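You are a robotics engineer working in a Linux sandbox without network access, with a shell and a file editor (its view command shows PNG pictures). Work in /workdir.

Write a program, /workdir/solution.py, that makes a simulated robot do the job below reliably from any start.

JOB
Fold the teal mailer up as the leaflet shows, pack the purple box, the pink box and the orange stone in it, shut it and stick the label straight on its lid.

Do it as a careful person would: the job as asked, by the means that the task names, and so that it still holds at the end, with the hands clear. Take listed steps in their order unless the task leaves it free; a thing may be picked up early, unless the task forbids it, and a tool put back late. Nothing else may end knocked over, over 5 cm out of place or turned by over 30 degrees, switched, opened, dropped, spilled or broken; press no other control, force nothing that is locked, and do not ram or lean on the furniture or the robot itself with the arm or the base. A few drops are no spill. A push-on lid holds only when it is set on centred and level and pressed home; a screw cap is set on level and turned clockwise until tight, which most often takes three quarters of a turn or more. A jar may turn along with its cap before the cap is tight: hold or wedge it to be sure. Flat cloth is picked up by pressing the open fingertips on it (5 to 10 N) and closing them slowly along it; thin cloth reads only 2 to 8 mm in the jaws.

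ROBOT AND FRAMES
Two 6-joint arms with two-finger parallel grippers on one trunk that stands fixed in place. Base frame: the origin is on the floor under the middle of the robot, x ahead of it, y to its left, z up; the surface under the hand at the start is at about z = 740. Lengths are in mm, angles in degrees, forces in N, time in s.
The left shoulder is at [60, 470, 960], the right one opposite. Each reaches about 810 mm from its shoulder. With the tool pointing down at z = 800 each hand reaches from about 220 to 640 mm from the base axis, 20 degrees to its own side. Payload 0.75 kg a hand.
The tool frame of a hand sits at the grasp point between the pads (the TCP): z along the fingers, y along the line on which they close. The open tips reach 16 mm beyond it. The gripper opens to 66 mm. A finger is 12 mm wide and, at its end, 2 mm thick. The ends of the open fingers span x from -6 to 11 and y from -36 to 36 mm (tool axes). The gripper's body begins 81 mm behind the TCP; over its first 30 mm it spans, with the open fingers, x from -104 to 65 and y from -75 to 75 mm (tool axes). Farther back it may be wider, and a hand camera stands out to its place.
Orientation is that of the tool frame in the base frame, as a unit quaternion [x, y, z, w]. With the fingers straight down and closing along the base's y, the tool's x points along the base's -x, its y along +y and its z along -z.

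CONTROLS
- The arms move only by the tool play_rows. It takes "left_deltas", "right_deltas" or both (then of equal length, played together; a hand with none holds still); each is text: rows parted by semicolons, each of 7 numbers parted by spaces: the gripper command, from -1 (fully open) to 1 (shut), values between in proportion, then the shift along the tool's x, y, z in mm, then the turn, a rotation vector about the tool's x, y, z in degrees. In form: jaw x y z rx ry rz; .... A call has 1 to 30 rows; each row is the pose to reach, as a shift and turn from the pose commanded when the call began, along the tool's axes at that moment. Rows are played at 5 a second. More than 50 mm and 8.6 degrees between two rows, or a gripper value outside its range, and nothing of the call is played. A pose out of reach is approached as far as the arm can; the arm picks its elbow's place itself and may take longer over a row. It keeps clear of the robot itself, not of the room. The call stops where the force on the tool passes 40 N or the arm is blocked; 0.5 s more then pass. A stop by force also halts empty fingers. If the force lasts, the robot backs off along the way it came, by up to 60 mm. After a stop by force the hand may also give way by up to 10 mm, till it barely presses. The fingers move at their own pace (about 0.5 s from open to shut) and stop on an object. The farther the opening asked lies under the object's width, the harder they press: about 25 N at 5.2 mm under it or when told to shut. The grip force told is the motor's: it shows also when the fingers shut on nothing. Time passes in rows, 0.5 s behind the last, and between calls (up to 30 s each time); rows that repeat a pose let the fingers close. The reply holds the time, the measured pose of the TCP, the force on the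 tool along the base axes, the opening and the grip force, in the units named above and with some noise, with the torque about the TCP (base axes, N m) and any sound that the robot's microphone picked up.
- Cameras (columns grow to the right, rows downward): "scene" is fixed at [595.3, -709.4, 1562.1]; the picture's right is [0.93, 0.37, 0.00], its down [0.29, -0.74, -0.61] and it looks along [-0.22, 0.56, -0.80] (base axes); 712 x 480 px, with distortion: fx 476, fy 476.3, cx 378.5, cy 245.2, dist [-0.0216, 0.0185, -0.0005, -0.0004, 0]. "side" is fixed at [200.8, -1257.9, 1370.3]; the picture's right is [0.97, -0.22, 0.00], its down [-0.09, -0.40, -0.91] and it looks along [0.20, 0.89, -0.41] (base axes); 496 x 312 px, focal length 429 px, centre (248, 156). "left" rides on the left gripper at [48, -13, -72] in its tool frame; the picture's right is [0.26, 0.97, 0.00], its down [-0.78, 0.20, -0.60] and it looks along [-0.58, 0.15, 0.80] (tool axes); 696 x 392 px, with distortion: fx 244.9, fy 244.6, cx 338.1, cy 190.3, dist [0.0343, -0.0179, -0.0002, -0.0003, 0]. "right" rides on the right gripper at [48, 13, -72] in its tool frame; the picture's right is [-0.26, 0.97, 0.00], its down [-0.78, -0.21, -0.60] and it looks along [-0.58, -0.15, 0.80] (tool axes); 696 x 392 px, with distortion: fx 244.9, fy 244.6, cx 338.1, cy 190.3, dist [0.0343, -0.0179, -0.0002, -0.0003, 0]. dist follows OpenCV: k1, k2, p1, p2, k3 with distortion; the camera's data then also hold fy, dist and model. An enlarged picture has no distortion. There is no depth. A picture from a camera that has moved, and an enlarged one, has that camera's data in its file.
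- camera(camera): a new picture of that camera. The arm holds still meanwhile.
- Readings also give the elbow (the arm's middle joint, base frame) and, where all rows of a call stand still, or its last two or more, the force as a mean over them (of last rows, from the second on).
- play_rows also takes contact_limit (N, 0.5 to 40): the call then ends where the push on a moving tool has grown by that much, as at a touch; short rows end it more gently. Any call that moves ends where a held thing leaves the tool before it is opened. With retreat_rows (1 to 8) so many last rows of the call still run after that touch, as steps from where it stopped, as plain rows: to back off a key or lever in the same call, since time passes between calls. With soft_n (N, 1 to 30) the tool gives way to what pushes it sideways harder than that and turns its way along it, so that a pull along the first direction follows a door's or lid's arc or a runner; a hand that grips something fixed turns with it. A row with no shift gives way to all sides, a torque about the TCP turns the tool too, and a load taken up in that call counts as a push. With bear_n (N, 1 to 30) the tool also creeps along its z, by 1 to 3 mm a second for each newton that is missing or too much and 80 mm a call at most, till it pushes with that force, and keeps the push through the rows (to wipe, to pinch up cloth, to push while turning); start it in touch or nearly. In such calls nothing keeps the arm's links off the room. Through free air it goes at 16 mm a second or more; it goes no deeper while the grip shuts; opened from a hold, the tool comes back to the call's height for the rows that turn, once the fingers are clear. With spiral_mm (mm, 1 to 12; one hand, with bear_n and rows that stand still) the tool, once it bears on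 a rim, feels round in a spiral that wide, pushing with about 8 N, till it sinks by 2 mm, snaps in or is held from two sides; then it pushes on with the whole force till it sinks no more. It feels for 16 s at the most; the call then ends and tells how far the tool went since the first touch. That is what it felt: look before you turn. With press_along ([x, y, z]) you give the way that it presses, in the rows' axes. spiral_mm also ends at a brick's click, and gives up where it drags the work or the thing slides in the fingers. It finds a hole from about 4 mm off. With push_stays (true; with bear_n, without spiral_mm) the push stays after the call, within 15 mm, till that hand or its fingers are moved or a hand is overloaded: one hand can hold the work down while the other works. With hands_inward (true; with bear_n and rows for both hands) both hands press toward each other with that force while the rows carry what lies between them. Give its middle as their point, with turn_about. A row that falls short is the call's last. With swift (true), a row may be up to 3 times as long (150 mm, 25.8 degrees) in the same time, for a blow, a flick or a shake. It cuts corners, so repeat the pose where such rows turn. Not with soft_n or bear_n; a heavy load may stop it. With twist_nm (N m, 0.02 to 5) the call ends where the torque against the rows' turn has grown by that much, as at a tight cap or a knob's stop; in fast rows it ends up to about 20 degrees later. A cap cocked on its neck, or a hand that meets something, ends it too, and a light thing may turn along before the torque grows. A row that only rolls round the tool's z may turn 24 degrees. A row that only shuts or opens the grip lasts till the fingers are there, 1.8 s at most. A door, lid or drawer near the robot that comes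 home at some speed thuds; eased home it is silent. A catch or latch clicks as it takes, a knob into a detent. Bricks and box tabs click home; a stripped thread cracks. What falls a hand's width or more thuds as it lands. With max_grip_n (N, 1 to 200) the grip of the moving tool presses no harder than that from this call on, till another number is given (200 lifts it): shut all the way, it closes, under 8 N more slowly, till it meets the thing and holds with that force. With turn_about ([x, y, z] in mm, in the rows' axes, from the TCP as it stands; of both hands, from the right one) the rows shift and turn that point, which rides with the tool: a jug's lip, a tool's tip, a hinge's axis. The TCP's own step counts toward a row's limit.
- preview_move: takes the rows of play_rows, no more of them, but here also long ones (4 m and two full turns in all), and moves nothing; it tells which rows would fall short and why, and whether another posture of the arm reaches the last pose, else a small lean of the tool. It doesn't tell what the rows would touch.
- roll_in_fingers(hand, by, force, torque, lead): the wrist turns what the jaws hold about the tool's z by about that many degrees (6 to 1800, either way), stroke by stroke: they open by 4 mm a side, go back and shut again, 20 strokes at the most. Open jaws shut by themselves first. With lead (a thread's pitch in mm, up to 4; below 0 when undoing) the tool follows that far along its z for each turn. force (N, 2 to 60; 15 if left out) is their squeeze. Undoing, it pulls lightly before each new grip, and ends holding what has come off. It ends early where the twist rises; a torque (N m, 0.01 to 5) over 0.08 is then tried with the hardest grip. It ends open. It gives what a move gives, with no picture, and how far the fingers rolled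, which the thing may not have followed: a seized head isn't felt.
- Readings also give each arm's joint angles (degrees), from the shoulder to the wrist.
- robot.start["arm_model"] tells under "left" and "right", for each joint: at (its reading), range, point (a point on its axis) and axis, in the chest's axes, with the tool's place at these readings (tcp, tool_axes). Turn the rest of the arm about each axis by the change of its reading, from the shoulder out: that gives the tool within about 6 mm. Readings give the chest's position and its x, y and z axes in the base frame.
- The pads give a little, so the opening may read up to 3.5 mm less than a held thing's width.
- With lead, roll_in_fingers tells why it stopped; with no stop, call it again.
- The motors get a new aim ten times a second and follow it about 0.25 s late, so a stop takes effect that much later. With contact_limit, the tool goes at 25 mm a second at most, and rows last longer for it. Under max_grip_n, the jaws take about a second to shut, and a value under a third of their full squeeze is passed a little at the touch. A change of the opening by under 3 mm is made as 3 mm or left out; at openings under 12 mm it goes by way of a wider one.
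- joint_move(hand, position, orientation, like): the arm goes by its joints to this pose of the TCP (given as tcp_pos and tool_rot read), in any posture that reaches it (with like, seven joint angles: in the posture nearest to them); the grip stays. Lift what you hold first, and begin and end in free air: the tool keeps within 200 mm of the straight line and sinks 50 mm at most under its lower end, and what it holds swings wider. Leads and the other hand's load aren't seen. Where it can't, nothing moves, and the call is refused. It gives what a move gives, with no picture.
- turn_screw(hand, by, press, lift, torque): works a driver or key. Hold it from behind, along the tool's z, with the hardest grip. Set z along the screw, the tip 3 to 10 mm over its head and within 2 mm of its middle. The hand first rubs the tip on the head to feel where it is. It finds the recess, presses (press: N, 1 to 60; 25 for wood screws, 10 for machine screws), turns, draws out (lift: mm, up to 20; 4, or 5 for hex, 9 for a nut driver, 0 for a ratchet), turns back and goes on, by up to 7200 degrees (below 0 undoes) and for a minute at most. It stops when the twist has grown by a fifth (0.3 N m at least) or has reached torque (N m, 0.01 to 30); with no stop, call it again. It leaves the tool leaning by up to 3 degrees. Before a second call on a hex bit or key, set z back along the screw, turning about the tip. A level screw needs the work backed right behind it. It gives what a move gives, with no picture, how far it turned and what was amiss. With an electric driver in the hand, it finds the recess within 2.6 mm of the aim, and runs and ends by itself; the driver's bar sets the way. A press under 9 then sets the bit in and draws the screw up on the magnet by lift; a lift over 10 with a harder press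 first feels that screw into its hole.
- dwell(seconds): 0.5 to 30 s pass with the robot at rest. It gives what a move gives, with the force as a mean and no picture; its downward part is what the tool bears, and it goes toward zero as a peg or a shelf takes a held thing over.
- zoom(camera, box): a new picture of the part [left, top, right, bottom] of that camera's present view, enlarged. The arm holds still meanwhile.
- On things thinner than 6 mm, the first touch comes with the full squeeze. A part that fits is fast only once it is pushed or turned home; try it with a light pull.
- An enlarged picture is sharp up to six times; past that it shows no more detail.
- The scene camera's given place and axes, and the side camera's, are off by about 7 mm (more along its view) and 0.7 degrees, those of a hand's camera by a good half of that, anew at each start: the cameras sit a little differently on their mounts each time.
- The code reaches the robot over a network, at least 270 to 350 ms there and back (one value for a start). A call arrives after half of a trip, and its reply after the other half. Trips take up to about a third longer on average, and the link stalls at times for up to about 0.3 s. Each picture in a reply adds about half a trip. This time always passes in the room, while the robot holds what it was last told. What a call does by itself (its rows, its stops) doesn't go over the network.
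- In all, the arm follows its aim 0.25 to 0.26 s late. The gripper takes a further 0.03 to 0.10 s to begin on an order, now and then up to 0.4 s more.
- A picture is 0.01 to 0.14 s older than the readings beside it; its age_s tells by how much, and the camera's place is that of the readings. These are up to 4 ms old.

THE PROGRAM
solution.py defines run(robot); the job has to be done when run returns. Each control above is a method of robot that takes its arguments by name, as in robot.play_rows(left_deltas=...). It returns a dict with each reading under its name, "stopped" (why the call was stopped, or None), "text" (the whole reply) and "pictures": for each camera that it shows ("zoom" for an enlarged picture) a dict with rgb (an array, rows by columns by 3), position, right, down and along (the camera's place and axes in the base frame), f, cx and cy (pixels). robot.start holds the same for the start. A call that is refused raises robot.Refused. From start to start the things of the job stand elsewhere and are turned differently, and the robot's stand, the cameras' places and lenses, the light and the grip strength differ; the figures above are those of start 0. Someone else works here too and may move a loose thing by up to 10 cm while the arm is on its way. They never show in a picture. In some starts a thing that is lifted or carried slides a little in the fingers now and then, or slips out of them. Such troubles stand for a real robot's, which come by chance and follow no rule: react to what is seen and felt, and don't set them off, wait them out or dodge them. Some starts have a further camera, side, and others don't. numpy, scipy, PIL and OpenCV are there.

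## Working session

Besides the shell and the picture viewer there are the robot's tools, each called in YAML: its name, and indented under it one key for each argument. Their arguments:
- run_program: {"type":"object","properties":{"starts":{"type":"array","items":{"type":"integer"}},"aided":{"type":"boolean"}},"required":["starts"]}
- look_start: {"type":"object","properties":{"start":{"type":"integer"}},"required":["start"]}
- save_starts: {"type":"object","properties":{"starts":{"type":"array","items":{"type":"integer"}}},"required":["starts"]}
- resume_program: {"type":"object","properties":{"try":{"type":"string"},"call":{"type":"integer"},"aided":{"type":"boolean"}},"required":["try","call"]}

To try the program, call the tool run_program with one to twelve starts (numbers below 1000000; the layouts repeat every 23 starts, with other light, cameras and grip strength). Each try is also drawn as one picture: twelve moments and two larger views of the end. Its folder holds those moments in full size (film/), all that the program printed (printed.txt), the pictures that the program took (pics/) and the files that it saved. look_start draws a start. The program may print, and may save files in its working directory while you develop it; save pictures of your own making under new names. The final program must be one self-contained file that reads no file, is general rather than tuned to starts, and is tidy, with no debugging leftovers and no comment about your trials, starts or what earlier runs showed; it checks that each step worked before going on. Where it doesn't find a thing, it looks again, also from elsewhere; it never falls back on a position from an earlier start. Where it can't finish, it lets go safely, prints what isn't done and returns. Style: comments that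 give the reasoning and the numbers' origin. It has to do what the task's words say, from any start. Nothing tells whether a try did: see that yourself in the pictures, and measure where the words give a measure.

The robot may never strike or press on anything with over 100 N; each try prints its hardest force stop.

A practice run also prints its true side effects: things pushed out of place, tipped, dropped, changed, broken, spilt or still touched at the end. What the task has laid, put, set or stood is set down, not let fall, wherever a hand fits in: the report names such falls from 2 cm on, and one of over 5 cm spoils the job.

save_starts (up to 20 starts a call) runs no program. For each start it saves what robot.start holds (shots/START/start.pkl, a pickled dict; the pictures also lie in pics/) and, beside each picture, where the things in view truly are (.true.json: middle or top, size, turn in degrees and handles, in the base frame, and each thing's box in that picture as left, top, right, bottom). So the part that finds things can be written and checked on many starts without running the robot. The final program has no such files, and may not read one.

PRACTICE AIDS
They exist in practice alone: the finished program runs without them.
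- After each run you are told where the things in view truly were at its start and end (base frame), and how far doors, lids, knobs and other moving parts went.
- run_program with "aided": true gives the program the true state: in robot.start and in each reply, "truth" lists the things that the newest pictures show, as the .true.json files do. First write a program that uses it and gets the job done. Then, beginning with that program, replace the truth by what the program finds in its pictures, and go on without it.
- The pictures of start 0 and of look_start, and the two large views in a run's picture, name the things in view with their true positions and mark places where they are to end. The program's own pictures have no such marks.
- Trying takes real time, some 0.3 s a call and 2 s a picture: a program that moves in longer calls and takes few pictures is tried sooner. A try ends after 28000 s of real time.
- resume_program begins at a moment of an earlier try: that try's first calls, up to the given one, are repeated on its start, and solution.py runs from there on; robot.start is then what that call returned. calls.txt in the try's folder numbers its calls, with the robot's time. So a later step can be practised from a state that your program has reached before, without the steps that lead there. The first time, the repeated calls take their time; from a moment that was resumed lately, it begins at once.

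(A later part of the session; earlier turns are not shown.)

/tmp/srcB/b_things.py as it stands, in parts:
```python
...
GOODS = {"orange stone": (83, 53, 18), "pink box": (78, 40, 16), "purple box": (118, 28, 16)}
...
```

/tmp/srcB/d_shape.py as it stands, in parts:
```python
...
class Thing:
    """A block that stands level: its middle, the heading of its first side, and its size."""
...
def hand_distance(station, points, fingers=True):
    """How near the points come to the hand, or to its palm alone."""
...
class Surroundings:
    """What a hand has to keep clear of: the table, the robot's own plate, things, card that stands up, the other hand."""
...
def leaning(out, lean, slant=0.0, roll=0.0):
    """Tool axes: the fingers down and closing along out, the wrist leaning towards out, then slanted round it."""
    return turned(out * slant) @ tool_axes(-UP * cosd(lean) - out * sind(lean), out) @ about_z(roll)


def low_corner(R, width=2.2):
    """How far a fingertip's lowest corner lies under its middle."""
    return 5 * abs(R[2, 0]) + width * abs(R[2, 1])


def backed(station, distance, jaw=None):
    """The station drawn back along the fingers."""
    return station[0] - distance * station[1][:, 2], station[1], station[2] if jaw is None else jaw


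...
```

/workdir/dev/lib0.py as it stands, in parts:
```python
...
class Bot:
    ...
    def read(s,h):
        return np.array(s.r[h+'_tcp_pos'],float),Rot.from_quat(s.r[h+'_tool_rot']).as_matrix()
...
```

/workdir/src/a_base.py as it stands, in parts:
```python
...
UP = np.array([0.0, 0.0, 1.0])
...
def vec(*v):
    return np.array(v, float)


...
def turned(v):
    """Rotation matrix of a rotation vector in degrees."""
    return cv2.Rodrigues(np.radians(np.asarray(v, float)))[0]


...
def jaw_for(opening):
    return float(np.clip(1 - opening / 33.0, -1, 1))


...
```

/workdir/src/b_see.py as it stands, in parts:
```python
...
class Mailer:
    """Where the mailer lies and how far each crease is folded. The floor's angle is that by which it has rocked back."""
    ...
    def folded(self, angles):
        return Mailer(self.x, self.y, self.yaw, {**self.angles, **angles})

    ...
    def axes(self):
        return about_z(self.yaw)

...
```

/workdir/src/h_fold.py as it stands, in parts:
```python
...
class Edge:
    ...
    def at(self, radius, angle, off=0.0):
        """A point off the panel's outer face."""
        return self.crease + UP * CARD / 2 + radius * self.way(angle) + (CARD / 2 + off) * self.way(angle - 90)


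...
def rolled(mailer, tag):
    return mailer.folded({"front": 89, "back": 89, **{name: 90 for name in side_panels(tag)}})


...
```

run_program:
  starts: [67,68,69,70]
  aided: false

```text
start 67: the program ran to its end; ended at 1626 s after 576 calls; force stops 0; side effects: none; picture: runs/136_start67/film.png
truly, at the start (base frame, mm): teal mailer middle [319.0, -85.0, 741.0], turned -80.0 degrees; purple box middle [374.0, 215.0, 748.0], turned 131.0 degrees; teal mailer inside top [323.0, -84.0, 743.0], turned -80.0 degrees; pink box middle [237.0, -374.0, 748.0], turned 144.0 degrees; orange stone middle [352.0, -450.0, 749.0], turned -17.0 degrees; label middle [455.0, -327.0, 815.0], turned -90.0 degrees; teal mailer left back ear middle [378.0, 40.0, 741.0], turned to 0.0 degrees (shut 90.0, open 0.0); teal mailer left outer wall middle [298.0, 35.0, 741.0], turned to -0.0 degrees (shut 90.0, open 0.0); teal mailer right inner wall middle [352.0, -269.0, 741.0], turned to 0.0 degrees (shut 90.0, open 0.0); teal mailer back wall middle [400.0, -71.0, 741.0], turned to -0.0 degrees (shut 90.0, open 0.0); label feeder middle [492.0, -327.0, 777.0], turned -90.0 degrees; teal mailer left wall top middle [292.0, 67.0, 741.0], turned to 0.0 degrees (shut 90.0, open 0.0); teal mailer right wall top middle [346.0, -238.0, 741.0], turned to 0.0 degrees (shut 90.0, open 0.0); teal mailer left lid wing middle [460.0, 45.0, 741.0], turned to 0.0 degrees (shut 90.0, open 0.0); teal mailer left inner wall middle [286.0, 99.0, 741.0], turned to 0.0 degrees (shut 90.0, open 0.0); teal mailer left front ear middle [220.0, 12.0, 741.0], turned to -0.0 degrees (shut 90.0, open 0.0)
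truly, at the end (base frame, mm): teal mailer middle [387.0, -2.0, 741.0], turned -89.0 degrees; purple box middle [397.0, -2.0, 768.0], turned -88.0 degrees; teal mailer inside top [391.0, -2.0, 743.0], turned -89.0 degrees; pink box middle [394.0, -37.0, 751.0], turned 1.0 degrees; orange stone middle [394.0, 29.0, 752.0], turned 93.0 degrees; label middle [385.0, -23.0, 799.0], turned -89.0 degrees; label feeder middle [492.0, -327.0, 777.0], turned -89.0 degrees; teal mailer right wall top middle [389.0, -92.0, 800.0], turned to 88.9 degrees (shut 90.0, open 0.0); teal mailer left wall top middle [386.0, 88.0, 799.0], turned to 91.7 degrees (shut 90.0, open 0.0); teal mailer right front ear middle [359.0, -93.0, 769.0], turned to 89.4 degrees (shut 90.0, open 0.0); teal mailer right outer wall middle [389.0, -96.0, 771.0], turned to 89.5 degrees (shut 90.0, open 0.0); teal mailer left front ear middle [356.0, 88.0, 769.0], turned to 89.4 degrees (shut 90.0, open 0.0); teal mailer left outer wall middle [385.0, 92.0, 771.0], turned to 89.5 degrees (shut 90.0, open 0.0); teal mailer right inner wall middle [389.0, -88.0, 771.0], turned to 90.4 degrees (shut 90.0, open 0.0); teal mailer right lid wing middle [390.0, -84.0, 776.0], turned to 90.0 degrees (shut 90.0, open 0.0); teal mailer left inner wall middle [386.0, 84.0, 771.0], turned to 87.6 degrees (shut 90.0, open 0.0)
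truly, parts that move: teal mailer left back ear turns from 90 (shut) to 0 (open) degrees: 0 at the start, 0 to 170.7 on the way, 89.5 at the end; teal mailer left outer wall turns from 90 (shut) to 0 (open) degrees: -0 at the start, -0 to 90.4 on the way, 89.5 at the end; teal mailer right inner wall turns from 90 (shut) to 0 (open) degrees: 0 at the start, 0 to 110.8 on the way, 90.4 at the end; teal mailer back wall turns from 90 (shut) to 0 (open) degrees: -0 at the start, -0 to 92.6 on the way, 91.1 at the end; teal mailer left wall top turns from 90 (shut) to 0 (open) degrees: 0 at the start, -0.5 to 98.7 on the way, 91.7 at the end; teal mailer right wall top turns from 90 (shut) to 0 (open) degrees: 0 at the start, 0 to 94.4 on the way, 88.9 at the end; teal mailer left lid wing turns from 90 (shut) to 0 (open) degrees: 0 at the start, 0 to 170.6 on the way, 89.2 at the end; teal mailer left inner wall turns from 90 (shut) to 0 (open) degrees: 0 at the start, -0.3 to 103.5 on the way, 87.6 at the end
While packing the purple box: the left arm stopped short: stopped in row 5 (left hand): the held thing left the tool; the commanded pose is now the measured one.
The mailer is folded, packed, shut and labelled.

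start 68: the program ran to its end; ended at 1521 s after 545 calls; force stops 0; side effects: none; picture: runs/136_start68/film.png
truly, at the start (base frame, mm): teal mailer middle [352.0, -22.0, 741.0], turned -92.0 degrees; purple box middle [481.0, 242.0, 748.0], turned -166.0 degrees; teal mailer inside top [356.0, -22.0, 743.0], turned -92.0 degrees; pink box middle [259.0, -388.0, 748.0], turned -93.0 degrees; orange stone middle [404.0, -512.0, 749.0], turned -100.0 degrees; label middle [342.0, -363.0, 815.0], turned -90.0 degrees; label feeder middle [379.0, -364.0, 777.0], turned -90.0 degrees; teal mailer left outer wall middle [355.0, 100.0, 741.0], turned to -0.0 degrees (shut 90.0, open 0.0); teal mailer front wall middle [271.0, -20.0, 741.0], turned to -0.0 degrees (shut 90.0, open 0.0); teal mailer back wall middle [434.0, -24.0, 741.0], turned to -0.0 degrees (shut 90.0, open 0.0); teal mailer left front ear middle [275.0, 93.0, 741.0], turned to -0.0 degrees (shut 90.0, open 0.0); teal mailer left back ear middle [435.0, 89.0, 741.0], turned to 0.0 degrees (shut 90.0, open 0.0); teal mailer left wall top middle [356.0, 133.0, 741.0], turned to 0.0 degrees (shut 90.0, open 0.0); teal mailer left inner wall middle [357.0, 164.0, 741.0], turned to 0.0 degrees (shut 90.0, open 0.0); teal mailer lid middle [513.0, -26.0, 741.0], turned to -0.0 degrees (shut 90.0, open 0.0); teal mailer right outer wall middle [349.0, -145.0, 741.0], turned to -0.0 degrees (shut 90.0, open 0.0)
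truly, at the end (base frame, mm): teal mailer middle [391.0, -16.0, 741.0], turned -84.0 degrees; purple box middle [396.0, -14.0, 768.0], turned 92.0 degrees; teal mailer inside top [394.0, -15.0, 743.0], turned -84.0 degrees; pink box middle [395.0, -49.0, 751.0], turned 2.0 degrees; orange stone middle [391.0, 15.0, 752.0], turned 94.0 degrees; label middle [390.0, -34.0, 799.0], turned -85.0 degrees; label feeder middle [380.0, -364.0, 777.0], turned -90.0 degrees; teal mailer right wall top middle [400.0, -105.0, 799.0], turned to 94.3 degrees (shut 90.0, open 0.0); teal mailer right front ear middle [370.0, -108.0, 769.0], turned to 89.5 degrees (shut 90.0, open 0.0); teal mailer right outer wall middle [400.0, -109.0, 771.0], turned to 89.6 degrees (shut 90.0, open 0.0); teal mailer left wall top middle [381.0, 74.0, 800.0], turned to 86.9 degrees (shut 90.0, open 0.0); teal mailer right lid wing middle [400.0, -98.0, 776.0], turned to 88.5 degrees (shut 90.0, open 0.0); teal mailer right inner wall middle [399.0, -102.0, 771.0], turned to 85.5 degrees (shut 90.0, open 0.0); mailer leaflet middle [655.0, -336.0, 873.0], turned -91.0 degrees; teal mailer right back ear middle [428.0, -102.0, 769.0], turned to 89.5 degrees (shut 90.0, open 0.0); teal mailer left outer wall middle [381.0, 78.0, 771.0], turned to 89.5 degrees (shut 90.0, open 0.0)
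truly, parts that move: teal mailer left outer wall turns from 90 (shut) to 0 (open) degrees: -0 at the start, -0 to 90.4 on the way, 89.5 at the end; teal mailer front wall turns from 90 (shut) to 0 (open) degrees: -0 at the start, -0 to 136.9 on the way, 89.3 at the end; teal mailer back wall turns from 90 (shut) to 0 (open) degrees: -0 at the start, -0.1 to 92.6 on the way, 91.1 at the end; teal mailer left front ear turns from 90 (shut) to 0 (open) degrees: -0 at the start, -3.2 to 170.9 on the way, 89.4 at the end; teal mailer left back ear turns from 90 (shut) to 0 (open) degrees: 0 at the start, 0 to 171.3 on the way, 89.5 at the end; teal mailer left wall top turns from 90 (shut) to 0 (open) degrees: 0 at the start, -0.3 to 98.4 on the way, 86.9 at the end; teal mailer left inner wall turns from 90 (shut) to 0 (open) degrees: 0 at the start, -0.1 to 110.2 on the way, 92.4 at the end; teal mailer lid turns from 90 (shut) to 0 (open) degrees: -0 at the start, -1.4 to 91.5 on the way, 91.5 at the end
The mailer is folded, packed, shut and labelled.

start 69: the program ran to its end; ended at 1543 s after 544 calls; force stops 0; side effects: none; picture: runs/136_start69/film.png
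truly, at the start (base frame, mm): teal mailer middle [381.0, 49.0, 741.0], turned -98.0 degrees; purple box middle [580.0, 199.0, 748.0], turned 20.0 degrees; teal mailer inside top [385.0, 48.0, 743.0], turned -98.0 degrees; pink box middle [355.0, -234.0, 748.0], turned 34.0 degrees; orange stone middle [581.0, -182.0, 749.0], turned 150.0 degrees; label middle [453.0, -355.0, 815.0], turned -90.0 degrees; teal mailer front wall middle [301.0, 59.0, 741.0], turned to -0.0 degrees (shut 90.0, open 0.0); teal mailer right inner wall middle [357.0, -136.0, 741.0], turned to 0.0 degrees (shut 90.0, open 0.0); teal mailer left front ear middle [316.0, 171.0, 741.0], turned to -0.0 degrees (shut 90.0, open 0.0); teal mailer left outer wall middle [397.0, 170.0, 741.0], turned to -0.0 degrees (shut 90.0, open 0.0); teal mailer right wall top middle [361.0, -105.0, 741.0], turned to 0.0 degrees (shut 90.0, open 0.0); teal mailer back wall middle [462.0, 38.0, 741.0], turned to -0.0 degrees (shut 90.0, open 0.0); teal mailer right front ear middle [287.0, -53.0, 741.0], turned to -0.0 degrees (shut 90.0, open 0.0); teal mailer right outer wall middle [365.0, -73.0, 741.0], turned to -0.0 degrees (shut 90.0, open 0.0); teal mailer left wall top middle [401.0, 202.0, 741.0], turned to 0.0 degrees (shut 90.0, open 0.0); teal mailer left back ear middle [475.0, 150.0, 741.0], turned to 0.0 degrees (shut 90.0, open 0.0)
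truly, at the end (base frame, mm): teal mailer middle [390.0, 5.0, 741.0], turned -90.0 degrees; purple box middle [398.0, 4.0, 768.0], turned 91.0 degrees; teal mailer inside top [394.0, 5.0, 743.0], turned -90.0 degrees; pink box middle [396.0, -32.0, 751.0], turned 179.0 degrees; label middle [388.0, -15.0, 799.0], turned -90.0 degrees; label feeder middle [490.0, -355.0, 777.0], turned -89.0 degrees; teal mailer right wall top middle [389.0, -85.0, 800.0], turned to 89.1 degrees (shut 90.0, open 0.0); teal mailer left wall top middle [390.0, 96.0, 800.0], turned to 89.4 degrees (shut 90.0, open 0.0); teal mailer right front ear middle [359.0, -85.0, 769.0], turned to 89.4 degrees (shut 90.0, open 0.0); teal mailer left front ear middle [360.0, 96.0, 769.0], turned to 89.4 degrees (shut 90.0, open 0.0); teal mailer right outer wall middle [389.0, -88.0, 771.0], turned to 89.5 degrees (shut 90.0, open 0.0); teal mailer left outer wall middle [390.0, 99.0, 771.0], turned to 89.5 degrees (shut 90.0, open 0.0); teal mailer right inner wall middle [389.0, -81.0, 771.0], turned to 90.2 degrees (shut 90.0, open 0.0); teal mailer right lid wing middle [390.0, -77.0, 776.0], turned to 88.9 degrees (shut 90.0, open 0.0); teal mailer left inner wall middle [390.0, 92.0, 771.0], turned to 89.9 degrees (shut 90.0, open 0.0); teal mailer left lid wing middle [391.0, 88.0, 776.0], turned to 88.9 degrees (shut 90.0, open 0.0)
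truly, parts that move: teal mailer front wall turns from 90 (shut) to 0 (open) degrees: -0 at the start, -0 to 132 on the way, 89.3 at the end; teal mailer right inner wall turns from 90 (shut) to 0 (open) degrees: 0 at the start, 0 to 102.1 on the way, 90.2 at the end; teal mailer left front ear turns from 90 (shut) to 0 (open) degrees: -0 at the start, -0 to 171.2 on the way, 89.4 at the end; teal mailer left outer wall turns from 90 (shut) to 0 (open) degrees: -0 at the start, -0 to 90.4 on the way, 89.5 at the end; teal mailer right wall top turns from 90 (shut) to 0 (open) degrees: 0 at the start, 0 to 98.2 on the way, 89.1 at the end; teal mailer back wall turns from 90 (shut) to 0 (open) degrees: -0 at the start, -0.1 to 92.6 on the way, 91.1 at the end; teal mailer right front ear turns from 90 (shut) to 0 (open) degrees: -0 at the start, -0 to 169 on the way, 89.4 at the end; teal mailer right outer wall turns from 90 (shut) to 0 (open) degrees: -0 at the start, -0 to 90.4 on the way, 89.5 at the end
The mailer is folded, packed, shut and labelled.

start 70: the program ran to its end; ended at 1650 s after 585 calls; force stops 0; side effects: none; picture: runs/136_start70/film.png
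truly, at the start (base frame, mm): teal mailer middle [351.0, 30.0, 741.0], turned -58.0 degrees; purple box middle [395.0, 363.0, 748.0], turned -48.0 degrees; teal mailer inside top [354.0, 32.0, 743.0], turned -58.0 degrees; pink box middle [281.0, -380.0, 748.0], turned -35.0 degrees; orange stone middle [314.0, -218.0, 749.0], turned 92.0 degrees; label middle [472.0, -249.0, 815.0], turned -108.0 degrees; teal mailer back wall middle [421.0, 73.0, 741.0], turned to -0.0 degrees (shut 90.0, open 0.0); teal mailer left outer wall middle [287.0, 135.0, 741.0], turned to -0.0 degrees (shut 90.0, open 0.0); teal mailer left back ear middle [360.0, 168.0, 741.0], turned to 0.0 degrees (shut 90.0, open 0.0); teal mailer front wall middle [282.0, -12.0, 741.0], turned to -0.0 degrees (shut 90.0, open 0.0); teal mailer left wall top middle [270.0, 162.0, 741.0], turned to 0.0 degrees (shut 90.0, open 0.0); teal mailer left front ear middle [224.0, 84.0, 741.0], turned to -0.0 degrees (shut 90.0, open 0.0); label feeder middle [507.0, -260.0, 777.0], turned -108.0 degrees; teal mailer right front ear middle [342.0, -108.0, 741.0], turned to -0.0 degrees (shut 90.0, open 0.0); teal mailer lid middle [488.0, 115.0, 741.0], turned to -0.0 degrees (shut 90.0, open 0.0); teal mailer left inner wall middle [253.0, 189.0, 741.0], turned to 0.0 degrees (shut 90.0, open 0.0)
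truly, at the end (base frame, mm): teal mailer middle [380.0, -1.0, 741.0], turned -91.0 degrees; purple box middle [387.0, -5.0, 768.0], turned -90.0 degrees; teal mailer inside top [384.0, -1.0, 743.0], turned -91.0 degrees; pink box middle [388.0, -38.0, 751.0], turned 178.0 degrees; orange stone middle [389.0, 28.0, 752.0], turned 90.0 degrees; label middle [378.0, -20.0, 799.0], turned -91.0 degrees; label feeder middle [507.0, -260.0, 777.0], turned -108.0 degrees; teal mailer left wall top middle [381.0, 90.0, 799.0], turned to 91.0 degrees (shut 90.0, open 0.0); teal mailer right wall top middle [379.0, -91.0, 800.0], turned to 87.7 degrees (shut 90.0, open 0.0); teal mailer left front ear middle [352.0, 90.0, 769.0], turned to 89.4 degrees (shut 90.0, open 0.0); teal mailer left outer wall middle [381.0, 93.0, 771.0], turned to 89.5 degrees (shut 90.0, open 0.0); teal mailer right front ear middle [349.0, -90.0, 769.0], turned to 89.4 degrees (shut 90.0, open 0.0); teal mailer right outer wall middle [379.0, -94.0, 771.0], turned to 89.5 degrees (shut 90.0, open 0.0); teal mailer left inner wall middle [381.0, 86.0, 771.0], turned to 88.3 degrees (shut 90.0, open 0.0); teal mailer left lid wing middle [382.0, 81.0, 776.0], turned to 90.6 degrees (shut 90.0, open 0.0); teal mailer right inner wall middle [379.0, -87.0, 771.0], turned to 91.6 degrees (shut 90.0, open 0.0)
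truly, parts that move: teal mailer back wall turns from 90 (shut) to 0 (open) degrees: -0 at the start, -0.1 to 92.6 on the way, 91.1 at the end; teal mailer left outer wall turns from 90 (shut) to 0 (open) degrees: -0 at the start, -0 to 90.4 on the way, 89.5 at the end; teal mailer left back ear turns from 90 (shut) to 0 (open) degrees: 0 at the start, 0 to 171.3 on the way, 89.5 at the end; teal mailer front wall turns from 90 (shut) to 0 (open) degrees: -0 at the start, -0 to 131.9 on the way, 89.3 at the end; teal mailer left wall top turns from 90 (shut) to 0 (open) degrees: 0 at the start, 0 to 98.6 on the way, 91 at the end; teal mailer left front ear turns from 90 (shut) to 0 (open) degrees: -0 at the start, -0 to 172 on the way, 89.4 at the end; teal mailer right front ear turns from 90 (shut) to 0 (open) degrees: -0 at the start, -0 to 167.5 on the way, 89.4 at the end; teal mailer lid turns from 90 (shut) to 0 (open) degrees: -0 at the start, -1.7 to 91.5 on the way, 91.5 at the end
While folding the front: the right arm stopped short: stopped in row 5 (right hand): the held thing left the tool; the commanded pose is now the measured one.
The mailer is folded, packed, shut and labelled.
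```

```bash
cd /workdir; ls runs/136_start67 runs/136_start67/film; cp solution.py /workdir/good_136.py
```

```text
runs/136_start67:
calls.txt
film
film.png
pics
printed.txt
solution.py

runs/136_start67/film:
00_0s.png
01_42s.png
02_102s.png
03_156s.png
04_254s.png
05_371s.png
06_572s.png
07_786s.png
08_989s.png
09_1159s.png
10_1431s.png
11_1626s.png
```

View /workdir/runs/136_start67/film.png

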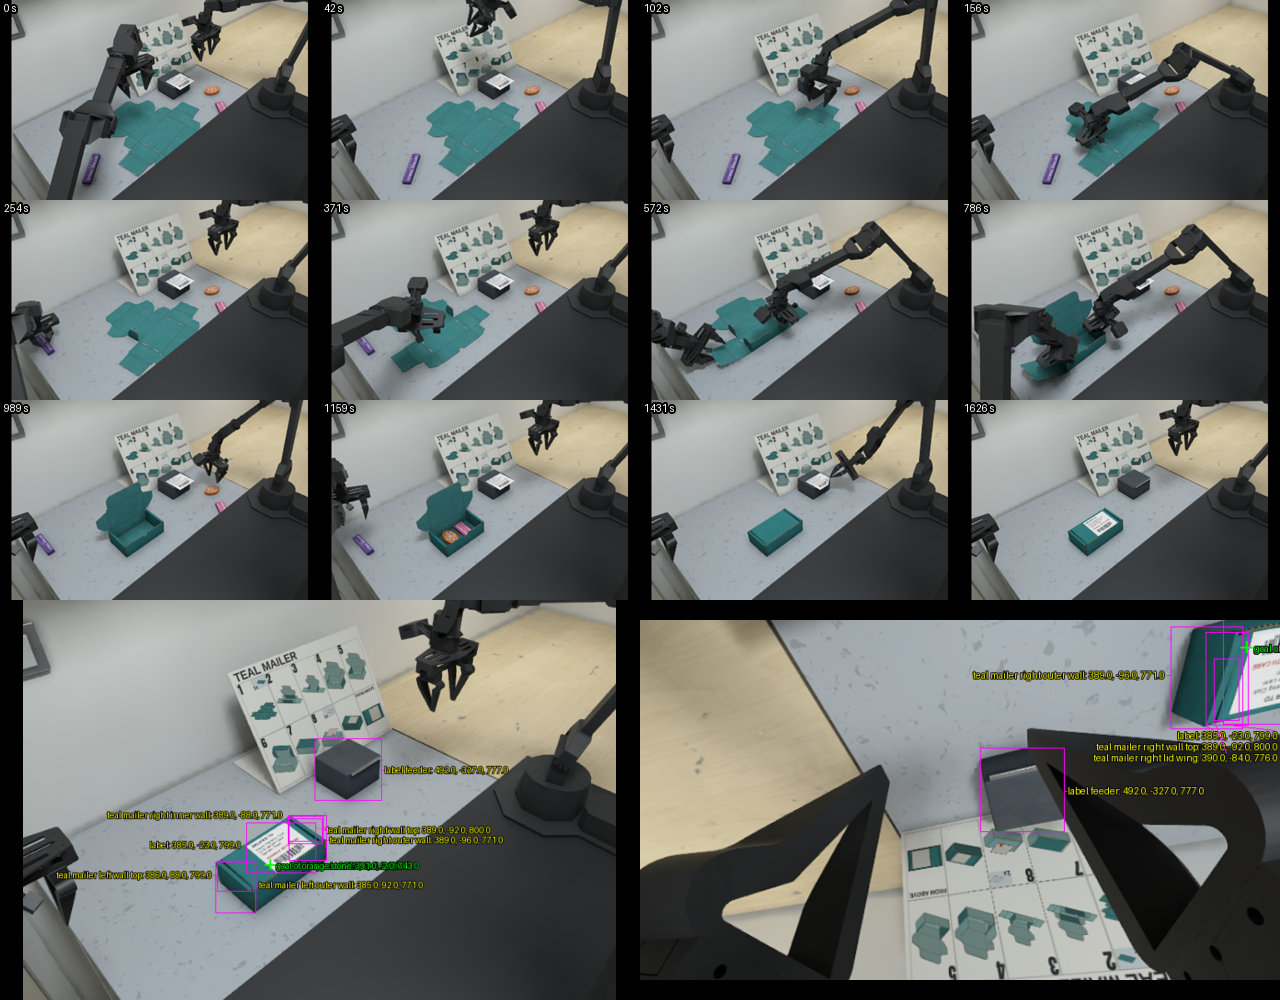

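```bash
cd /workdir && cat > fin.py <<'EOF'
"""close views of the end of every try of a run"""
import sys,glob,cv2,numpy as np
ims=[]
for n in sys.argv[1:]:
  for d in sorted(glob.glob(f'/workdir/runs/{n}_*')):
    row=[]
    for f in (sorted(glob.glob(d+'/pics/*.png'))[-1], sorted(glob.glob(d+'/film/*.png'))[-1]):
        im=cv2.imread(f); b,g,r=[im[...,k].astype(float) for k in range(3)]
        m=(((0.7*g+0.3*b-r)/(g+r+30))>0.15).astype(np.uint8); m=cv2.morphologyEx(m,cv2.MORPH_CLOSE,np.ones((9,9),np.uint8))
        k,lab,st,c=cv2.connectedComponentsWithStats(m); i=1+st[1:,4].argmax(); x,y,w,h=st[i,:4]; s=int(max(w,h*4/3)*0.62); cx,cy=x+w/2,y+h/2
        M=np.array([[160/s,0,160-cx*160/s],[0,160/s,120-cy*160/s]]); row.append(cv2.warpAffine(im,M,(320,240),flags=cv2.INTER_CUBIC))
    im=np.hstack(row); cv2.putText(im,d.split('start')[-1],(4,18),0,0.6,(0,0,255),2); ims.append(im)
ims+=[ims[0]*0]*(len(ims)%2)
cv2.imwrite('/workdir/m.png',np.vstack([np.hstack(ims[k:k+2]) for k in range(0,len(ims),2)]))
EOF
python3 fin.py 136
```

```text
(no output)
```

View /workdir/m.png

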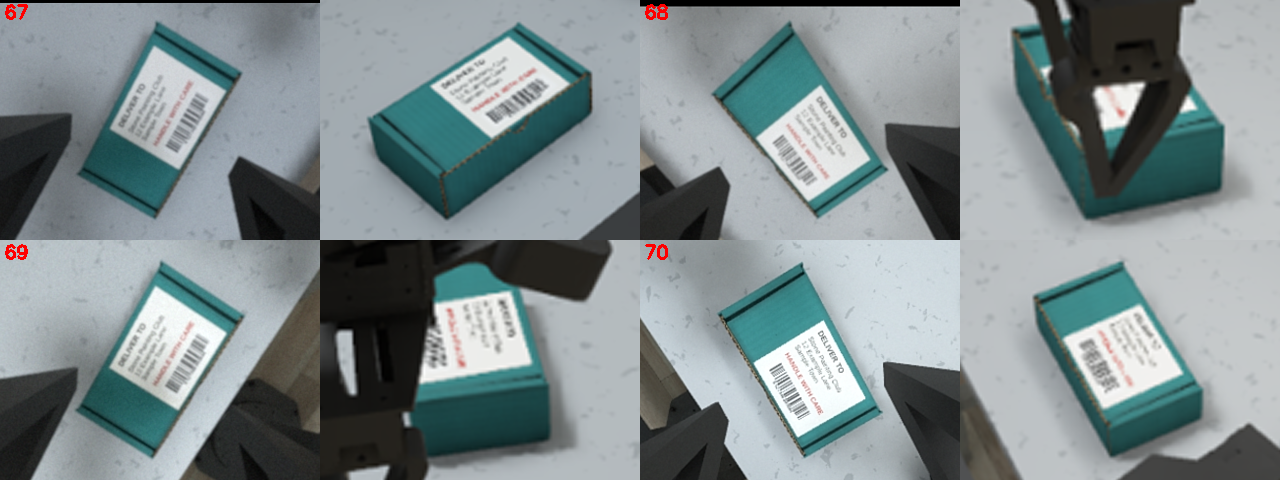

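```bash
cd /workdir && cat src/f_goods.py; sed -n 1,60p src/b_things.py
```

```text
# ---------------------------------------------------------------- moving the goods

WORKPLACE = Mailer(385, 30, -90)         # where both arms reach all parts of the blank best
GRIPS = {"orange stone": 20, "pink box": 10, "purple box": 10}       # N; the boxes are light cartons


def side_of(thing):
    return SIDES[int(thing.middle[1] < 0)]


def carry_ways(thing, berth, mailer):
    """Ways to take a thing across its width and lay it in its berth, tipped a little away from the lid if need be."""
    length, width, height = thing.size
    for slant, lean, roll, along in itertools.product((0, -10, 10, -20, 20, -30, 30), (0, -8, 8), (0, 180), (0, -0.2, 0.2)):
        grip = leaning(vec(0, 1, 0), lean, slant, roll)
        spot = vec(along * length, 0, 5.5 + low_corner(grip, width / 2) - height / 2)
        for spare, end, tip in itertools.product((26, 14), (0, 180), (0, 14)):
            take = (thing.middle + thing.axes @ spot, thing.axes @ grip, jaw_for(width + spare))
            Q = turned(mailer.axes[:, 0] * tip) @ berth.axes @ about_z(end)
            lay = (berth.middle + UP * (np.abs(Q[2]) @ thing.size - height) / 2 + Q @ spot, Q @ grip, jaw_for(width + 6))
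            cost = abs(slant) / 8 + 2.5 * abs(lean) + 25 * abs(along) + (26 - spare) / 3 + tip / 3
            yield cost, [raised(take, 70), take, backed(lay, 78), lay]


class Porter(Surveyor):
    def on_table(self, points):
        """How far the points stay from the table's edges."""
        near, far = self.table
        return min((points[..., :2] - near).min(), (far - points[..., :2]).min())

    def recognise(self, view, name):
        """Note where this picture shows one of the goods, near its last place. Returns how far it was off, or None."""
        old = self.things[name]
        thing, score = find_goods([view], name, region(old.middle, 130), old.middle[2] - old.size[2] / 2)
        if score > FOUND:
            self.things[name] = thing
            return np.linalg.norm(thing.middle - old.middle) + abs(wrap(thing.yaw - old.yaw, 180))

    def spot(self, name):
        """Look at one of the goods from near by, and all over the table if it has gone from there."""
        middle, side = self.things[name].middle, side_of(self.things[name])
        self.park(other_side(side))
        if self.recognise(self.peer(side, middle, 260, 15), name) is None:
            thing, score = find_goods(self.overlook(420), name)
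            if score < FOUND:
                raise Trouble(f"the {name} is nowhere to be seen")
            self.things[name] = thing

    def plan_shift(self, name, berth, start=None):
        return self.either(carry_ways(start or self.things[name], berth, self.mailer), [name], wanted=10)

    def shift(self, name, berth):
        """Pick one of the goods up and set it down in the berth."""
        # It may be moved while the hand is on its way, so the last look is from right above it.
        for _ in range(5):
            _, side, stations = self.plan_shift(name, berth)
            if stations is None:
                self.shove(name)
                continue
            self.approach(side, stations)
            off = self.recognise(self.look(side), name)
            if off is None:
                self.spot(name)
            elif off < 12:
                break
        else:
            raise Trouble(f"the hands get no hold of the {name}")
        arm, thing = self.arms[side], self.things[name]
        ways = [(cost + np.linalg.norm(turn_of(way[1][1].T @ stations[1][1])) / 4, way) for cost, way in carry_ways(thing, berth, self.mailer)]
        above, take, over, lay = self.best(side, ways, self.around(side, [name], others=[]), 10)[1] or stations
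        self.travel(side, above)
        self.go(side, [raised(take, 24)], settle=True)
        self.go(side, [take], step=8)
        self.go(side, [take[:2] + (SHUT,)] * 6, max_grip_n=GRIPS[name])
        if not 10 < arm.opening < thing.size[1] + 8:
            raise Trouble(f"the {name} is not in the jaws")
        self.load = block((thing.middle - take[0]) @ take[1], take[1].T @ thing.axes, thing.size)
        del self.things[name]
        try:
            self.go(side, [raised(take[:2] + (SHUT,), 70)], step=15)
            self.travel(side, over[:2] + (SHUT,))
            self.go(side, [backed(lay, 25, SHUT)], step=15, settle=True)
            if arm.opening < 10:
                raise Trouble(f"the {name} has slipped out of the jaws")
        except Trouble:
            self.things[name] = Thing((*arm.tip()[0][:2], TABLE + thing.size[2] / 2), thing.yaw, thing.size)
            raise
        self.load, self.things[name] = None, berth
        self.go(side, [lay[:2], arm.pushing(lay[:2], -2 * UP)], step=6, free=False)
        self.go(side, [lay] * 3 + [over], step=15, max_grip_n=200)

    def room_round(self, name, thing):
        """The gap, seen from above, between a thing at this place and all else."""
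        points = np.vstack([other.solid.points for n, other in self.things.items() if n != name] + [card_points(self.mailer)])
        return min(thing.gap(points), thing.solid.points[:, 0].min() - 175)

    def shove_ways(self, name):
        """Ways to push a thing out of a tight spot with two fingertips, towards the middle of the table."""
        thing, middle = self.things[name], WORKPLACE.at(0, 0, 0)
        for k, s, distance in itertools.product((0, 1), (1, -1), range(40, 200, 30)):
            way = s * thing.axes[:, k]
            rooms = [self.room_round(name, Thing(thing.middle + way * d, thing.yaw, thing.size)) for d in range(10, distance + 1, 10)]
            gain = np.linalg.norm(thing.middle - middle) - np.linalg.norm(thing.middle + way * distance - middle)
            if gain > -15 and min(rooms) > min(0, self.room_round(name, thing) - 4) and self.on_table(thing.middle + way * distance) > 30:
                for slant, lean, roll in itertools.product((0, -15, 15, -30, 30), (0, -8, 8), (0, 90, 180, 270)):
                    R = leaning(cross(UP, way), lean, slant, roll)
                    start = thing.middle - way * (thing.size[k] / 2 + 14) + UP * (5 + low_corner(R, 10) - thing.size[2] / 2)
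                    shifts = (70 * UP, 0, way * (distance + 9), way * distance, way * distance + 70 * UP)
                    yield (abs(slant) / 8 + abs(lean) / 2 + distance / 10 - gain / 5 - 2 * min(rooms[-1], 60),
                           [(start + shift, R, SHUT if roll % 180 else jaw_for(16)) for shift in shifts])

    def shove(self, name):
        _, side, stations = self.either(self.shove_ways(name), [name], wanted=10)
        if stations is None:
            raise Trouble(f"the hands have no room at the {name}")
        self.approach(side, stations)
        self.go(side, stations[1:], step=12, free=False)
        thing = self.things[name]
        self.things[name] = Thing(thing.middle + stations[3][0] - stations[1][0], thing.yaw, thing.size)
        self.spot(name)

    def put_aside(self, name, points, onward=None):
        """Move one of the goods clear of these points and of all later work, to where it can be taken on to its onward berth."""
        self.spot(name)
        for _ in range(3):
            _, side, stations = self.plan_shift(name, self.things[name])
            if stations:
                break
            self.shove(name)
        thing, (near, far), workplace, berths = self.things[name], self.table, card_points(WORKPLACE), []
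        for x, y, yaw in itertools.product(np.arange(near[0] + 35, 680, 25), np.arange(near[1] + 30, far[1] - 29, 25), (0, 90)):
            berth = Thing((x, y, thing.middle[2]), yaw, thing.size)
            within_reach = any(np.linalg.norm(berth.middle - self.arms[s].points[1]) < 660 for s in {side, side_of(thing)})
            if within_reach and berth.gap(points) > 30 and self.on_table(berth.solid.points) > 10 and self.room_round(name, berth) > 20:
                merit = (min(berth.gap(workplace), 100) + min(berth.gap(points), 70) + 2 * min(self.room_round(name, berth), 50)
                         + min(self.on_table(berth.solid.points), 30))
                berths.append((np.linalg.norm(berth.middle - thing.middle) / 10 - merit, berth))
        # A hold that is tight where the thing lies is so for every berth.
        enough = self.plan_shift(name, thing)[0] + 15
        for _, berth in sorted(berths, key=lambda b: b[0])[:100]:
            if self.plan_shift(name, berth)[0] < enough and self.plan_shift(name, onward or berth, berth)[0] < (40 if onward else 10):
                return self.shift(name, berth)
        raise Trouble(f"there is no room to put the {name} aside")

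    def fetch(self):
        """Bring goods out of tight spots, as the upright lid will make them harder still to get at."""
        for name in GOODS:
            if self.plan_shift(name, self.things[name])[0] > 12:
                self.put_aside(name, card_points(self.mailer))

    def clear(self, points):
        """Put aside the goods that lie on the table within 20 mm of these points."""
        points = points[points[:, 2] < TABLE + 45]
        for name in GOODS:
            if len(points) and name in self.things and self.things[name].gap(points) < 20:
                self.put_aside(name, points)


# ---------------------------------------------------------------- finding things

GOODS = {"orange stone": (83, 53, 18), "pink box": (78, 40, 16), "purple box": (118, 28, 16)}
HUES = {"orange stone": (0.36, -0.36), "pink box": (0.46, 0.20), "purple box": (0.21, 0.42)}     # log of red and blue over green
LABEL = vec(100, 92)
FEED = TABLE + 75        # the height at which the feeder offers the label
WHOLE_TABLE = ((150, -750), (800, 650))
FOUND = 0.25             # a match that scores less is chance


def oblong(x, y0, y1=None):
    y0, y1 = (-y0, y0) if y1 is None else (y0, y1)
    return np.array([(-x, y0), (x, y0), (x, y1), (-x, y1)], float)


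def oval(x, y):
    return np.array([(x * cosd(a), y * sind(a)) for a in range(0, 360, 15)])


def region(middle, radius):
    return middle[:2] - radius, middle[:2] + radius


def level_grid(area, cell, z):
    """Points of a level plane: rows run along x, columns along y."""
    return np.stack(np.meshgrid(*[np.arange(a, b, cell) for a, b in zip(*area)], [z], indexing="ij"), -1)[:, :, 0].astype(float)


def vote(values):
    """The mean of what the views say (1 for, -1 against), drawn towards 0 where few say anything."""
    values = np.nan_to_num(values)
    return values.sum(0) / ((values != 0).sum(0) + 0.2)


def match(evidence, patterns, area, yaws, cell):
    """Lay patterns of (weight, outline) parts at every place and turn on the evidence, a function of level points.

    Returns the score of the pattern that fits worst, which is 1 for a perfect match, the place and the turn."""
    half = int(max(np.linalg.norm(outline, axis=1).max() for pattern in patterns for _, outline in pattern) / cell) + 1
    points = level_grid((np.subtract(area[0], half * cell), np.add(area[1], half * cell)), cell, 0)
    image, best = evidence(points).astype(np.float32), (-np.inf, None, None)
    for yaw in yaws:
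        scores = []
        for pattern in patterns:
            template = np.zeros((2 * half + 1,) * 2, np.float32)
            for weight, outline in pattern:
                corners = (outline @ about_z(yaw)[:2, :2].T)[:, ::-1] / cell + half
                cv2.fillPoly(template, [np.round(16 * corners).astype(np.int32)], weight, shift=4)
            scores.append(cv2.matchTemplate(image, template, cv2.TM_CCORR) / np.abs(template).sum())
        score = np.min(scores, 0)
        row, column = np.unravel_index(score.argmax(), score.shape)
        if score[row, column] > best[0]:
            best = (score[row, column], points[row + half, column + half, :2], wrap(yaw))
    return best


def match_finely(evidence, patterns, area, period):
    """Search with all patterns, then settle the place with the first."""
```

```bash
cd /workdir && cat src/i_lid.py
```

```text
# ---------------------------------------------------------------- packing and shutting

# The three do not fit side by side with room for fingers, so the long box goes across the other two.
# All stay clear of the walls, where the lid's wings and flap come down.
# name: X and Y in the mailer, the height of what it lies on, the turn of its long side.
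BERTHS = {"orange stone": (-28, 4, CARD, 90), "pink box": (37, 4, CARD, 90), "purple box": (3, 4, CARD + 18, 0)}
CLOSED = {"lid": 91, "flap": 89}


def berth_of(mailer, name):
    x, y, z, turn = BERTHS[name]
    return Thing(mailer.at(x, y, z + GOODS[name][2] / 2), mailer.yaw + turn, GOODS[name])


def lid_ways(mailer, tag):
    """Ways to take the upright lid from above, just under the flap's crease."""
    Q = mailer.frames()["lid"][0]
    for x, slant, roll in itertools.product((20, 45), (0, 15, 30), (0, 180)):
        R = turned(Q[:, 2] * slant * -TAGS[tag]) @ tool_axes(-Q[:, 1], Q[:, 2]) @ about_z(roll)
        station = (mailer.on("lid", TAGS[tag] * x, 200), R, jaw_for(40))
        yield slant / 8 + x / 10, [backed(station, 85), station]


def wing_ways(mailer, tag):
    """Ways to push a wing round with the shut fingers, from behind the upright lid."""
    s, name = TAGS[tag], "wing " + tag
    for lean, slant, roll in itertools.product((25, 40), (15, 30, 45), range(0, 360, 45)):
        arc = [touching(mailer.folded({name: a}), name, (s * 120, 176), leaning(-mailer.axes[:, 1], np.interp(a, [0, 100], [5, lean]), -s * slant, roll))
               for a in np.linspace(mailer.angles[name] - 20, peak_of(name), 16)]
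        yield 0, [raised(arc[0], 50)] + arc


def steady_ways(mailer, tag):
    """Ways to press the box on the table by the outer edge of a side wall."""
    s = TAGS[tag]
    for lean, roll in itertools.product((20, 30, 40), (0, 180)):
        station = (mailer.at(s * 91, -10, 62.5), leaning(s * mailer.axes[:, 0], lean, 0, roll), SHUT)
        yield abs(lean - 30) / 5, [raised(station, 50), station]


def flap_ways(mailer, tag):
    """Ways to pinch the flap and bend it forward. The lid is left where it stands."""
    Q = mailer.frames()["flap"][0]
    for x, slant, roll, peak in itertools.product((10, 30), (0, 15, 30), (0, 180), (100, 90, 80)):
        R = turned(Q[:, 2] * slant * -TAGS[tag]) @ tool_axes(-Q[:, 1], Q[:, 2]) @ about_z(roll)
        grip = (mailer.on("flap", TAGS[tag] * x, 228), R, jaw_for(40))
        arc = [carried(grip, "flap", mailer, mailer.folded({"flap": a})) for a in np.linspace(mailer.angles["flap"], peak, 9)[1:]]
        yield slant / 8 + (100 - peak), [backed(grip, 60), grip] + arc


def shut_ways(mailer, tag):
    """The near finger bends the flap down and in, so that it passes inside the front wall; the far one takes the lid home."""
    s, rear = TAGS[tag], mailer.axes[:, 1]
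    for x, slant, roll in itertools.product((10, 30), (0, 15, 30), (0, 180)):
        def tips(lid, flap):
            shape = mailer.folded({"lid": lid, "flap": flap})
            return shape.on("flap", s * x, np.interp(lid, [15, 50, 64, 73], [252, 244, 243, 233]), -CARD / 2), shape.on("lid", s * x, 181, -CARD / 2)

        def station(near, far):
            across = unit(far - near)
            R = turned(across * s * slant) @ tool_axes(cross(across, mailer.axes[:, 0]), across) @ about_z(roll)
            return (near + far) / 2 - R[:, 2] * 5 * sind(slant), R, jaw_for(np.linalg.norm(far - near))

        span = 66 * unit(rear + 0.3 * UP)
        stations = [station(tips(*a)[0], tips(*a)[0] + span) for a in ((0, mailer.angles["flap"] - 12), (4, 60), (14, 75), (28, 88), (40, 98))]
        stations += [station(*tips(*a)) for a in ((48, 108), (50, 118), (58, 118), (66, 114), (73, 104))]
        stations += [station(tips(lid, 90)[1] - opening * (rear * cosd(lean) + UP * sind(lean)), tips(lid, 90)[1])
                     for lid, opening, lean in ((81, 44, 12), (90, 50, 8))]
        yield slant / 8, [raised(stations[0], 35)] + stations


class Closer(Folder):
    def plan_packing(self, mailer):
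        """The cost of packing the goods, each with the hand on whose side it lies. It is higher if one has to be moved first."""
        total, packed = 0, []
        for name in BERTHS:
            berth, side = berth_of(mailer, name), side_of(self.things[name])
            ways = list(carry_ways(self.things[name], berth, mailer))
            around = self.around(side, GOODS, [mailer], [])
            around.things += packed
            cost = self.best(side, ways, around, 10)[0]
            if np.isinf(cost):
                cost = 60 + self.best(side, [(cost, stations[2:]) for cost, stations in ways], around, 10)[0]
            total, packed = total + cost, packed + [berth.solid]
        return total

    def pack(self, name):
        """Lay one of the goods in its berth, and see that it is there."""
        berth = berth_of(self.mailer, name)
        self.spot(name)
        if self.plan_shift(name, berth)[2] is None:
            self.put_aside(name, card_points(self.mailer), berth)
        self.shift(name, berth)
        self.locate()
        self.spot(name)
        corners = np.abs(self.mailer.local(self.things[name].solid.points) - (0, 2, 0))
        if corners[:, 0].max() > 76 or corners[:, 1].max() > 54:
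            raise Trouble(f"the {name} does not lie where it should")

    def plan_wing(self, mailer, side):
        name = "wing " + TAG_OF[side]
        return self.pair(side, wing_ways(mailer, TAG_OF[side]), [name], lid_ways(mailer, TAG_OF[other_side(side)]), ["lid", "flap"], swung(mailer, name))

    def fold_wing(self, side):
        """One hand holds the lid while the other folds a wing."""
        name, holder = "wing " + TAG_OF[side], other_side(side)
        _, work, hold = self.staged(lambda mailer: self.plan_wing(mailer, side), f"fold the {name}")
        self.approach(side, work)
        self.take_hold(holder, *hold)
        self.bear_down(holder, 4)
        self.push_round(side, name, work, self.mailer.angles[name] - 20)
        self.mailer = self.mailer.folded({name: rest_of(name)})
        self.let_go(holder, 85)
        self.locate(name)
        if self.mailer.angles[name] < 84:
            raise Trouble(f"the {name} has not stayed in")

    def plan_lid(self, mailer, ways):
        """One hand works on the lid while the other presses the box down."""
        return cheapest(self.pair(side, ways(mailer, TAG_OF[side]), branch("lid"), steady_ways(mailer, tag), side_panels(tag) + ["wing " + tag], [mailer])
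                        for side, tag in zip(SIDES, "RL"))

    def steadied(self, ways, purpose):
        side, work, hold = self.staged(lambda mailer: self.plan_lid(mailer, ways), purpose)
        self.approach(side, work)
        self.press(other_side(side), hold)
        return side, work

    def fold_flap(self):
        side, (above, grip, *arc) = self.steadied(flap_ways, "fold the flap")
        self.take_hold(side, above, grip)
        self.go(side, arc, turn=5, free=False)
        self.go(side, arc[-2:3:-1], turn=5, free=False)
        self.let_go(side)
        self.mailer = self.mailer.folded({"flap": rest_after(self.mailer.angles["flap"] + np.linalg.norm(turn_of(arc[-1][1] @ grip[1].T)))})
        self.lift_off(other_side(side))
        self.locate("flap")
        if self.mailer.angles["flap"] < 30:
            raise Trouble("the flap has not stayed bent")

    def shut(self):
        side, (_, *path) = self.steadied(shut_ways, "shut the lid")
        self.go(side, path[:1], step=15)
        for part in (path[1:7], path[7:9], path[9:10], path[10:11], path[11:]):
            self.go(side, part, step=5, turn=3, glide=True, free=False)
        self.go(side, [self.arms[side].pushing(path[-1], -8 * UP)], step=4, free=False)
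        self.go(side, [path[-1], raised(path[-1], 70)], step=10, free=False)
        self.mailer = self.mailer.folded(CLOSED)
        self.lift_off(other_side(side))
        self.see_shut()

    def see_shut(self):
        """Unless its flap is in, the lid springs half way open."""
        self.locate("lid")
        if self.mailer.angles["lid"] < 75:
            raise Trouble("the lid has not stayed shut")
        self.mailer = self.mailer.folded(CLOSED)
```

```bash
cd /workdir && sed -n 1,94p src/d_shape.py; cat > t.py <<'EOF'
exec(open('/workdir/common.py').read())
m=rolled(rolled(Mailer(385,10,-90),'L'),'R').folded({'back':90})
A=Surroundings([],[m],[],[],None)
def clear(name,x,y,z,turn,tip,lean=0):
    size=GOODS[name]; b=Thing(m.at(x,y,z+size[2]/2),m.yaw+turn,size); best=-99
    for slant,roll,l in itertools.product((0,-10,10),(0,180),(lean,-lean)):
        grip=leaning(vec(0,1,0),l,slant,roll); spot=vec(0,0,5.5+low_corner(grip,size[1]/2)-size[2]/2)
        Q=turned(m.axes[:,0]*tip)@b.axes
        lay=(b.middle+UP*(np.abs(Q[2])@b.size-size[2])/2+Q@spot,Q@grip,jaw_for(size[1]+6))
        best=max(best,min(hand_distance(s,A.points) for s in (lay,backed(lay,30),backed(lay,78))))
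    return best
for name,z,turn in (('purple box',21,0),('purple box',3,0),('pink box',3,0),('orange stone',19,0)):
    print(name,z)
    for y in (-16,-8,0,4,8,16,24): print('  y',y,[round(clear(name,0,y,z,turn,t)) for t in (0,7,14,21,28)])
EOF
python3 t.py
```

```text
# ---------------------------------------------------------------- keeping the hands clear

class Solid:
    """A convex body, given as rings of four corners each."""

    def __init__(self, rings):
        rings = np.array(rings, float)
        self.planes = np.unique(ConvexHull(rings.reshape(-1, 3)).equations.round(4), axis=0)
        edges = [(r[k], r[k - 1]) for r in rings for k in range(4)] + [(a[k], b[k]) for a, b in zip(rings, rings[1:]) for k in range(4)]
        self.points = np.unique(np.vstack([np.linspace(a, b, int(np.linalg.norm(b - a) / 22) + 2) for a, b in edges]).round(2), axis=0)

    def distance(self, points):
        return (points @ self.planes[:, :3].T + self.planes[:, 3]).max(1)


def block(middle, axes, size):
    return Solid([[middle + axes @ (vec(a, b, c) * size / 2) for a, b in ((-1, -1), (1, -1), (1, 1), (-1, 1))] for c in (-1, 1)])


class Thing:
    """A block that stands level: its middle, the heading of its first side, and its size."""

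    def __init__(self, middle, yaw, size):
        self.middle, self.yaw, self.size = np.array(middle, float), yaw, np.array(size, float)
        self.axes = about_z(yaw)
        self.solid = block(self.middle, self.axes, self.size)

    def gap(self, points):
        """How near the points come, seen from above."""
        return (np.abs((points - self.middle) @ self.axes) - self.size / 2)[:, :2].max(1).min()


def hand_part(*sections):
    """From rectangular sections: depth behind the fingertips, x from, x to, y from, y to."""
    return Solid([[(x0, y0, -d), (x1, y0, -d), (x1, y1, -d), (x0, y1, -d)] for d, x0, x1, y0, y1 in sections])


# Measured on pictures of the gripper; the origin is the point between the fingertips' ends.
FINGER = hand_part((0, -4.8, 4.9, 0, 2.2), (30, -16, 14, 0, 14), (65, -28, 28, 0, 25), (90, -28, 28, 0, 25))
PALM = (hand_part((88, -32, 28, -75, 75), (125, -32, 28, -75, 75)),       # rail
        hand_part((125, -37, 33, -35, 35), (245, -37, 33, -35, 35)),      # motor and wrist
        hand_part((86, 28, 64, -26, 26), (122, 28, 64, -26, 26)),         # the camera in use
        hand_part((100, -114, -32, -26, 26), (165, -114, -32, -26, 26)))  # the stalk opposite
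PALM_POINTS = np.vstack([part.points for part in PALM])


def hand_points(station):
    """Points on the palm and on the fingers of a hand at this station."""
    tip, R, jaw = station
    finger = FINGER.points + (0, 16.5 * (1 - jaw), 0)
    return PALM_POINTS @ R.T + tip, np.vstack([finger, finger * (1, -1, 1)]) @ R.T + tip


def hand_distance(station, points, fingers=True):
    """How near the points come to the hand, or to its palm alone."""
    tip, R, jaw = station
    local = (points - tip) @ R
    local = local[(np.abs(local - (-25, 0, -120)) < (140, 125, 175)).all(1)]
    if not len(local):
        return 50.0
    parts = [part.distance(local).min() for part in PALM]
    if fingers:
        parts.append(FINGER.distance(np.c_[local[:, 0], np.abs(local[:, 1]) - 16.5 * (1 - jaw), local[:, 2]]).min())
    return min(parts)


def hands_apart(a, b):
    """The gap between two hands at these stations, less 4 mm as their shapes are only sampled."""
    return min(hand_distance(a, np.vstack(hand_points(b))), hand_distance(b, np.vstack(hand_points(a)))) - 4


def plate_distance(points):
    """The plate that carries the arms ends at x = 175 and is 833 high."""
    return np.maximum(points[:, 0] - 175, points[:, 2] - 833).min()


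# The robot refuses poses in which one of these balls (x, y, z from the fingertips, radius) would meet a plate
# 10 mm shorter and 4 mm lower. Fitted to the answers of preview_move, to within 6 mm.
BALLS = np.array([(0, s * y, z, r) for y, z, r in ((34, -17, 25), (35, -63, 44), (54, -105, 41)) for s in (1, -1)]
                 + [(50, 0, -120, 39), (-102, 15, -130, 26), (-102, -15, -130, 26)], float)


def plate_room(tip, R):
    beyond = (BALLS[:, :3] @ R.T + tip)[:, ::2] - (165, 829)
    return (np.linalg.norm(np.maximum(beyond, 0), axis=1) - BALLS[:, 3]).min()


class Surroundings:
    """What a hand has to keep clear of: the table, the robot's own plate, things, card that stands up, the other hand."""

    def __init__(self, things, mailers, touched=(), others=(), load=None):
        self.things, self.others, self.load = things, others, load
purple box 21
  y -16 [-6, 1, -3, -6, -7]
  y -8 [-14, -1, 4, -1, -7]
  y 0 [-17, -9, 2, 5, -1]
  y 4 [-17, -13, -2, 8, 2]
  y 8 [-17, -17, -6, 5, 5]
  y 16 [-17, -18, -11, -1, 9]
  y 24 [-17, -17, -13, -4, 6]
purple box 3
  y -16 [-6, -6, -9, -6, -7]
  y -8 [-14, -1, -6, -10, -7]
  y 0 [-14, -9, 1, -6, -10]
  y 4 [-14, -13, -2, -3, -11]
  y 8 [-14, -17, -6, 0, -7]
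  y 16 [-14, -17, -11, -1, 0]
  y 24 [-14, -16, -13, -4, 6]
pink box 3
  y -16 [-6, -9, -5, -6, -3]
  y -8 [-14, -4, -11, -8, -5]
  y 0 [-14, -10, -4, -11, -10]
  y 4 [-14, -13, -2, -8, -9]
  y 8 [-14, -17, -6, -4, -12]
  y 16 [-14, -18, -9, 1, -5]
  y 24 [-14, -17, -13, -4, 2]
orange stone 19
  y -16 [-6, -5, -3, -1, -2]
  y -8 [-14, -4, -6, -7, -6]
  y 0 [-18, -9, -1, -5, -8]
  y 4 [-18, -13, -2, -2, -7]
  y 8 [-18, -17, -6, 1, -4]
  y 16 [-18, -18, -10, 1, 1]
  y 24 [-18, -17, -12, -5, 0]
```

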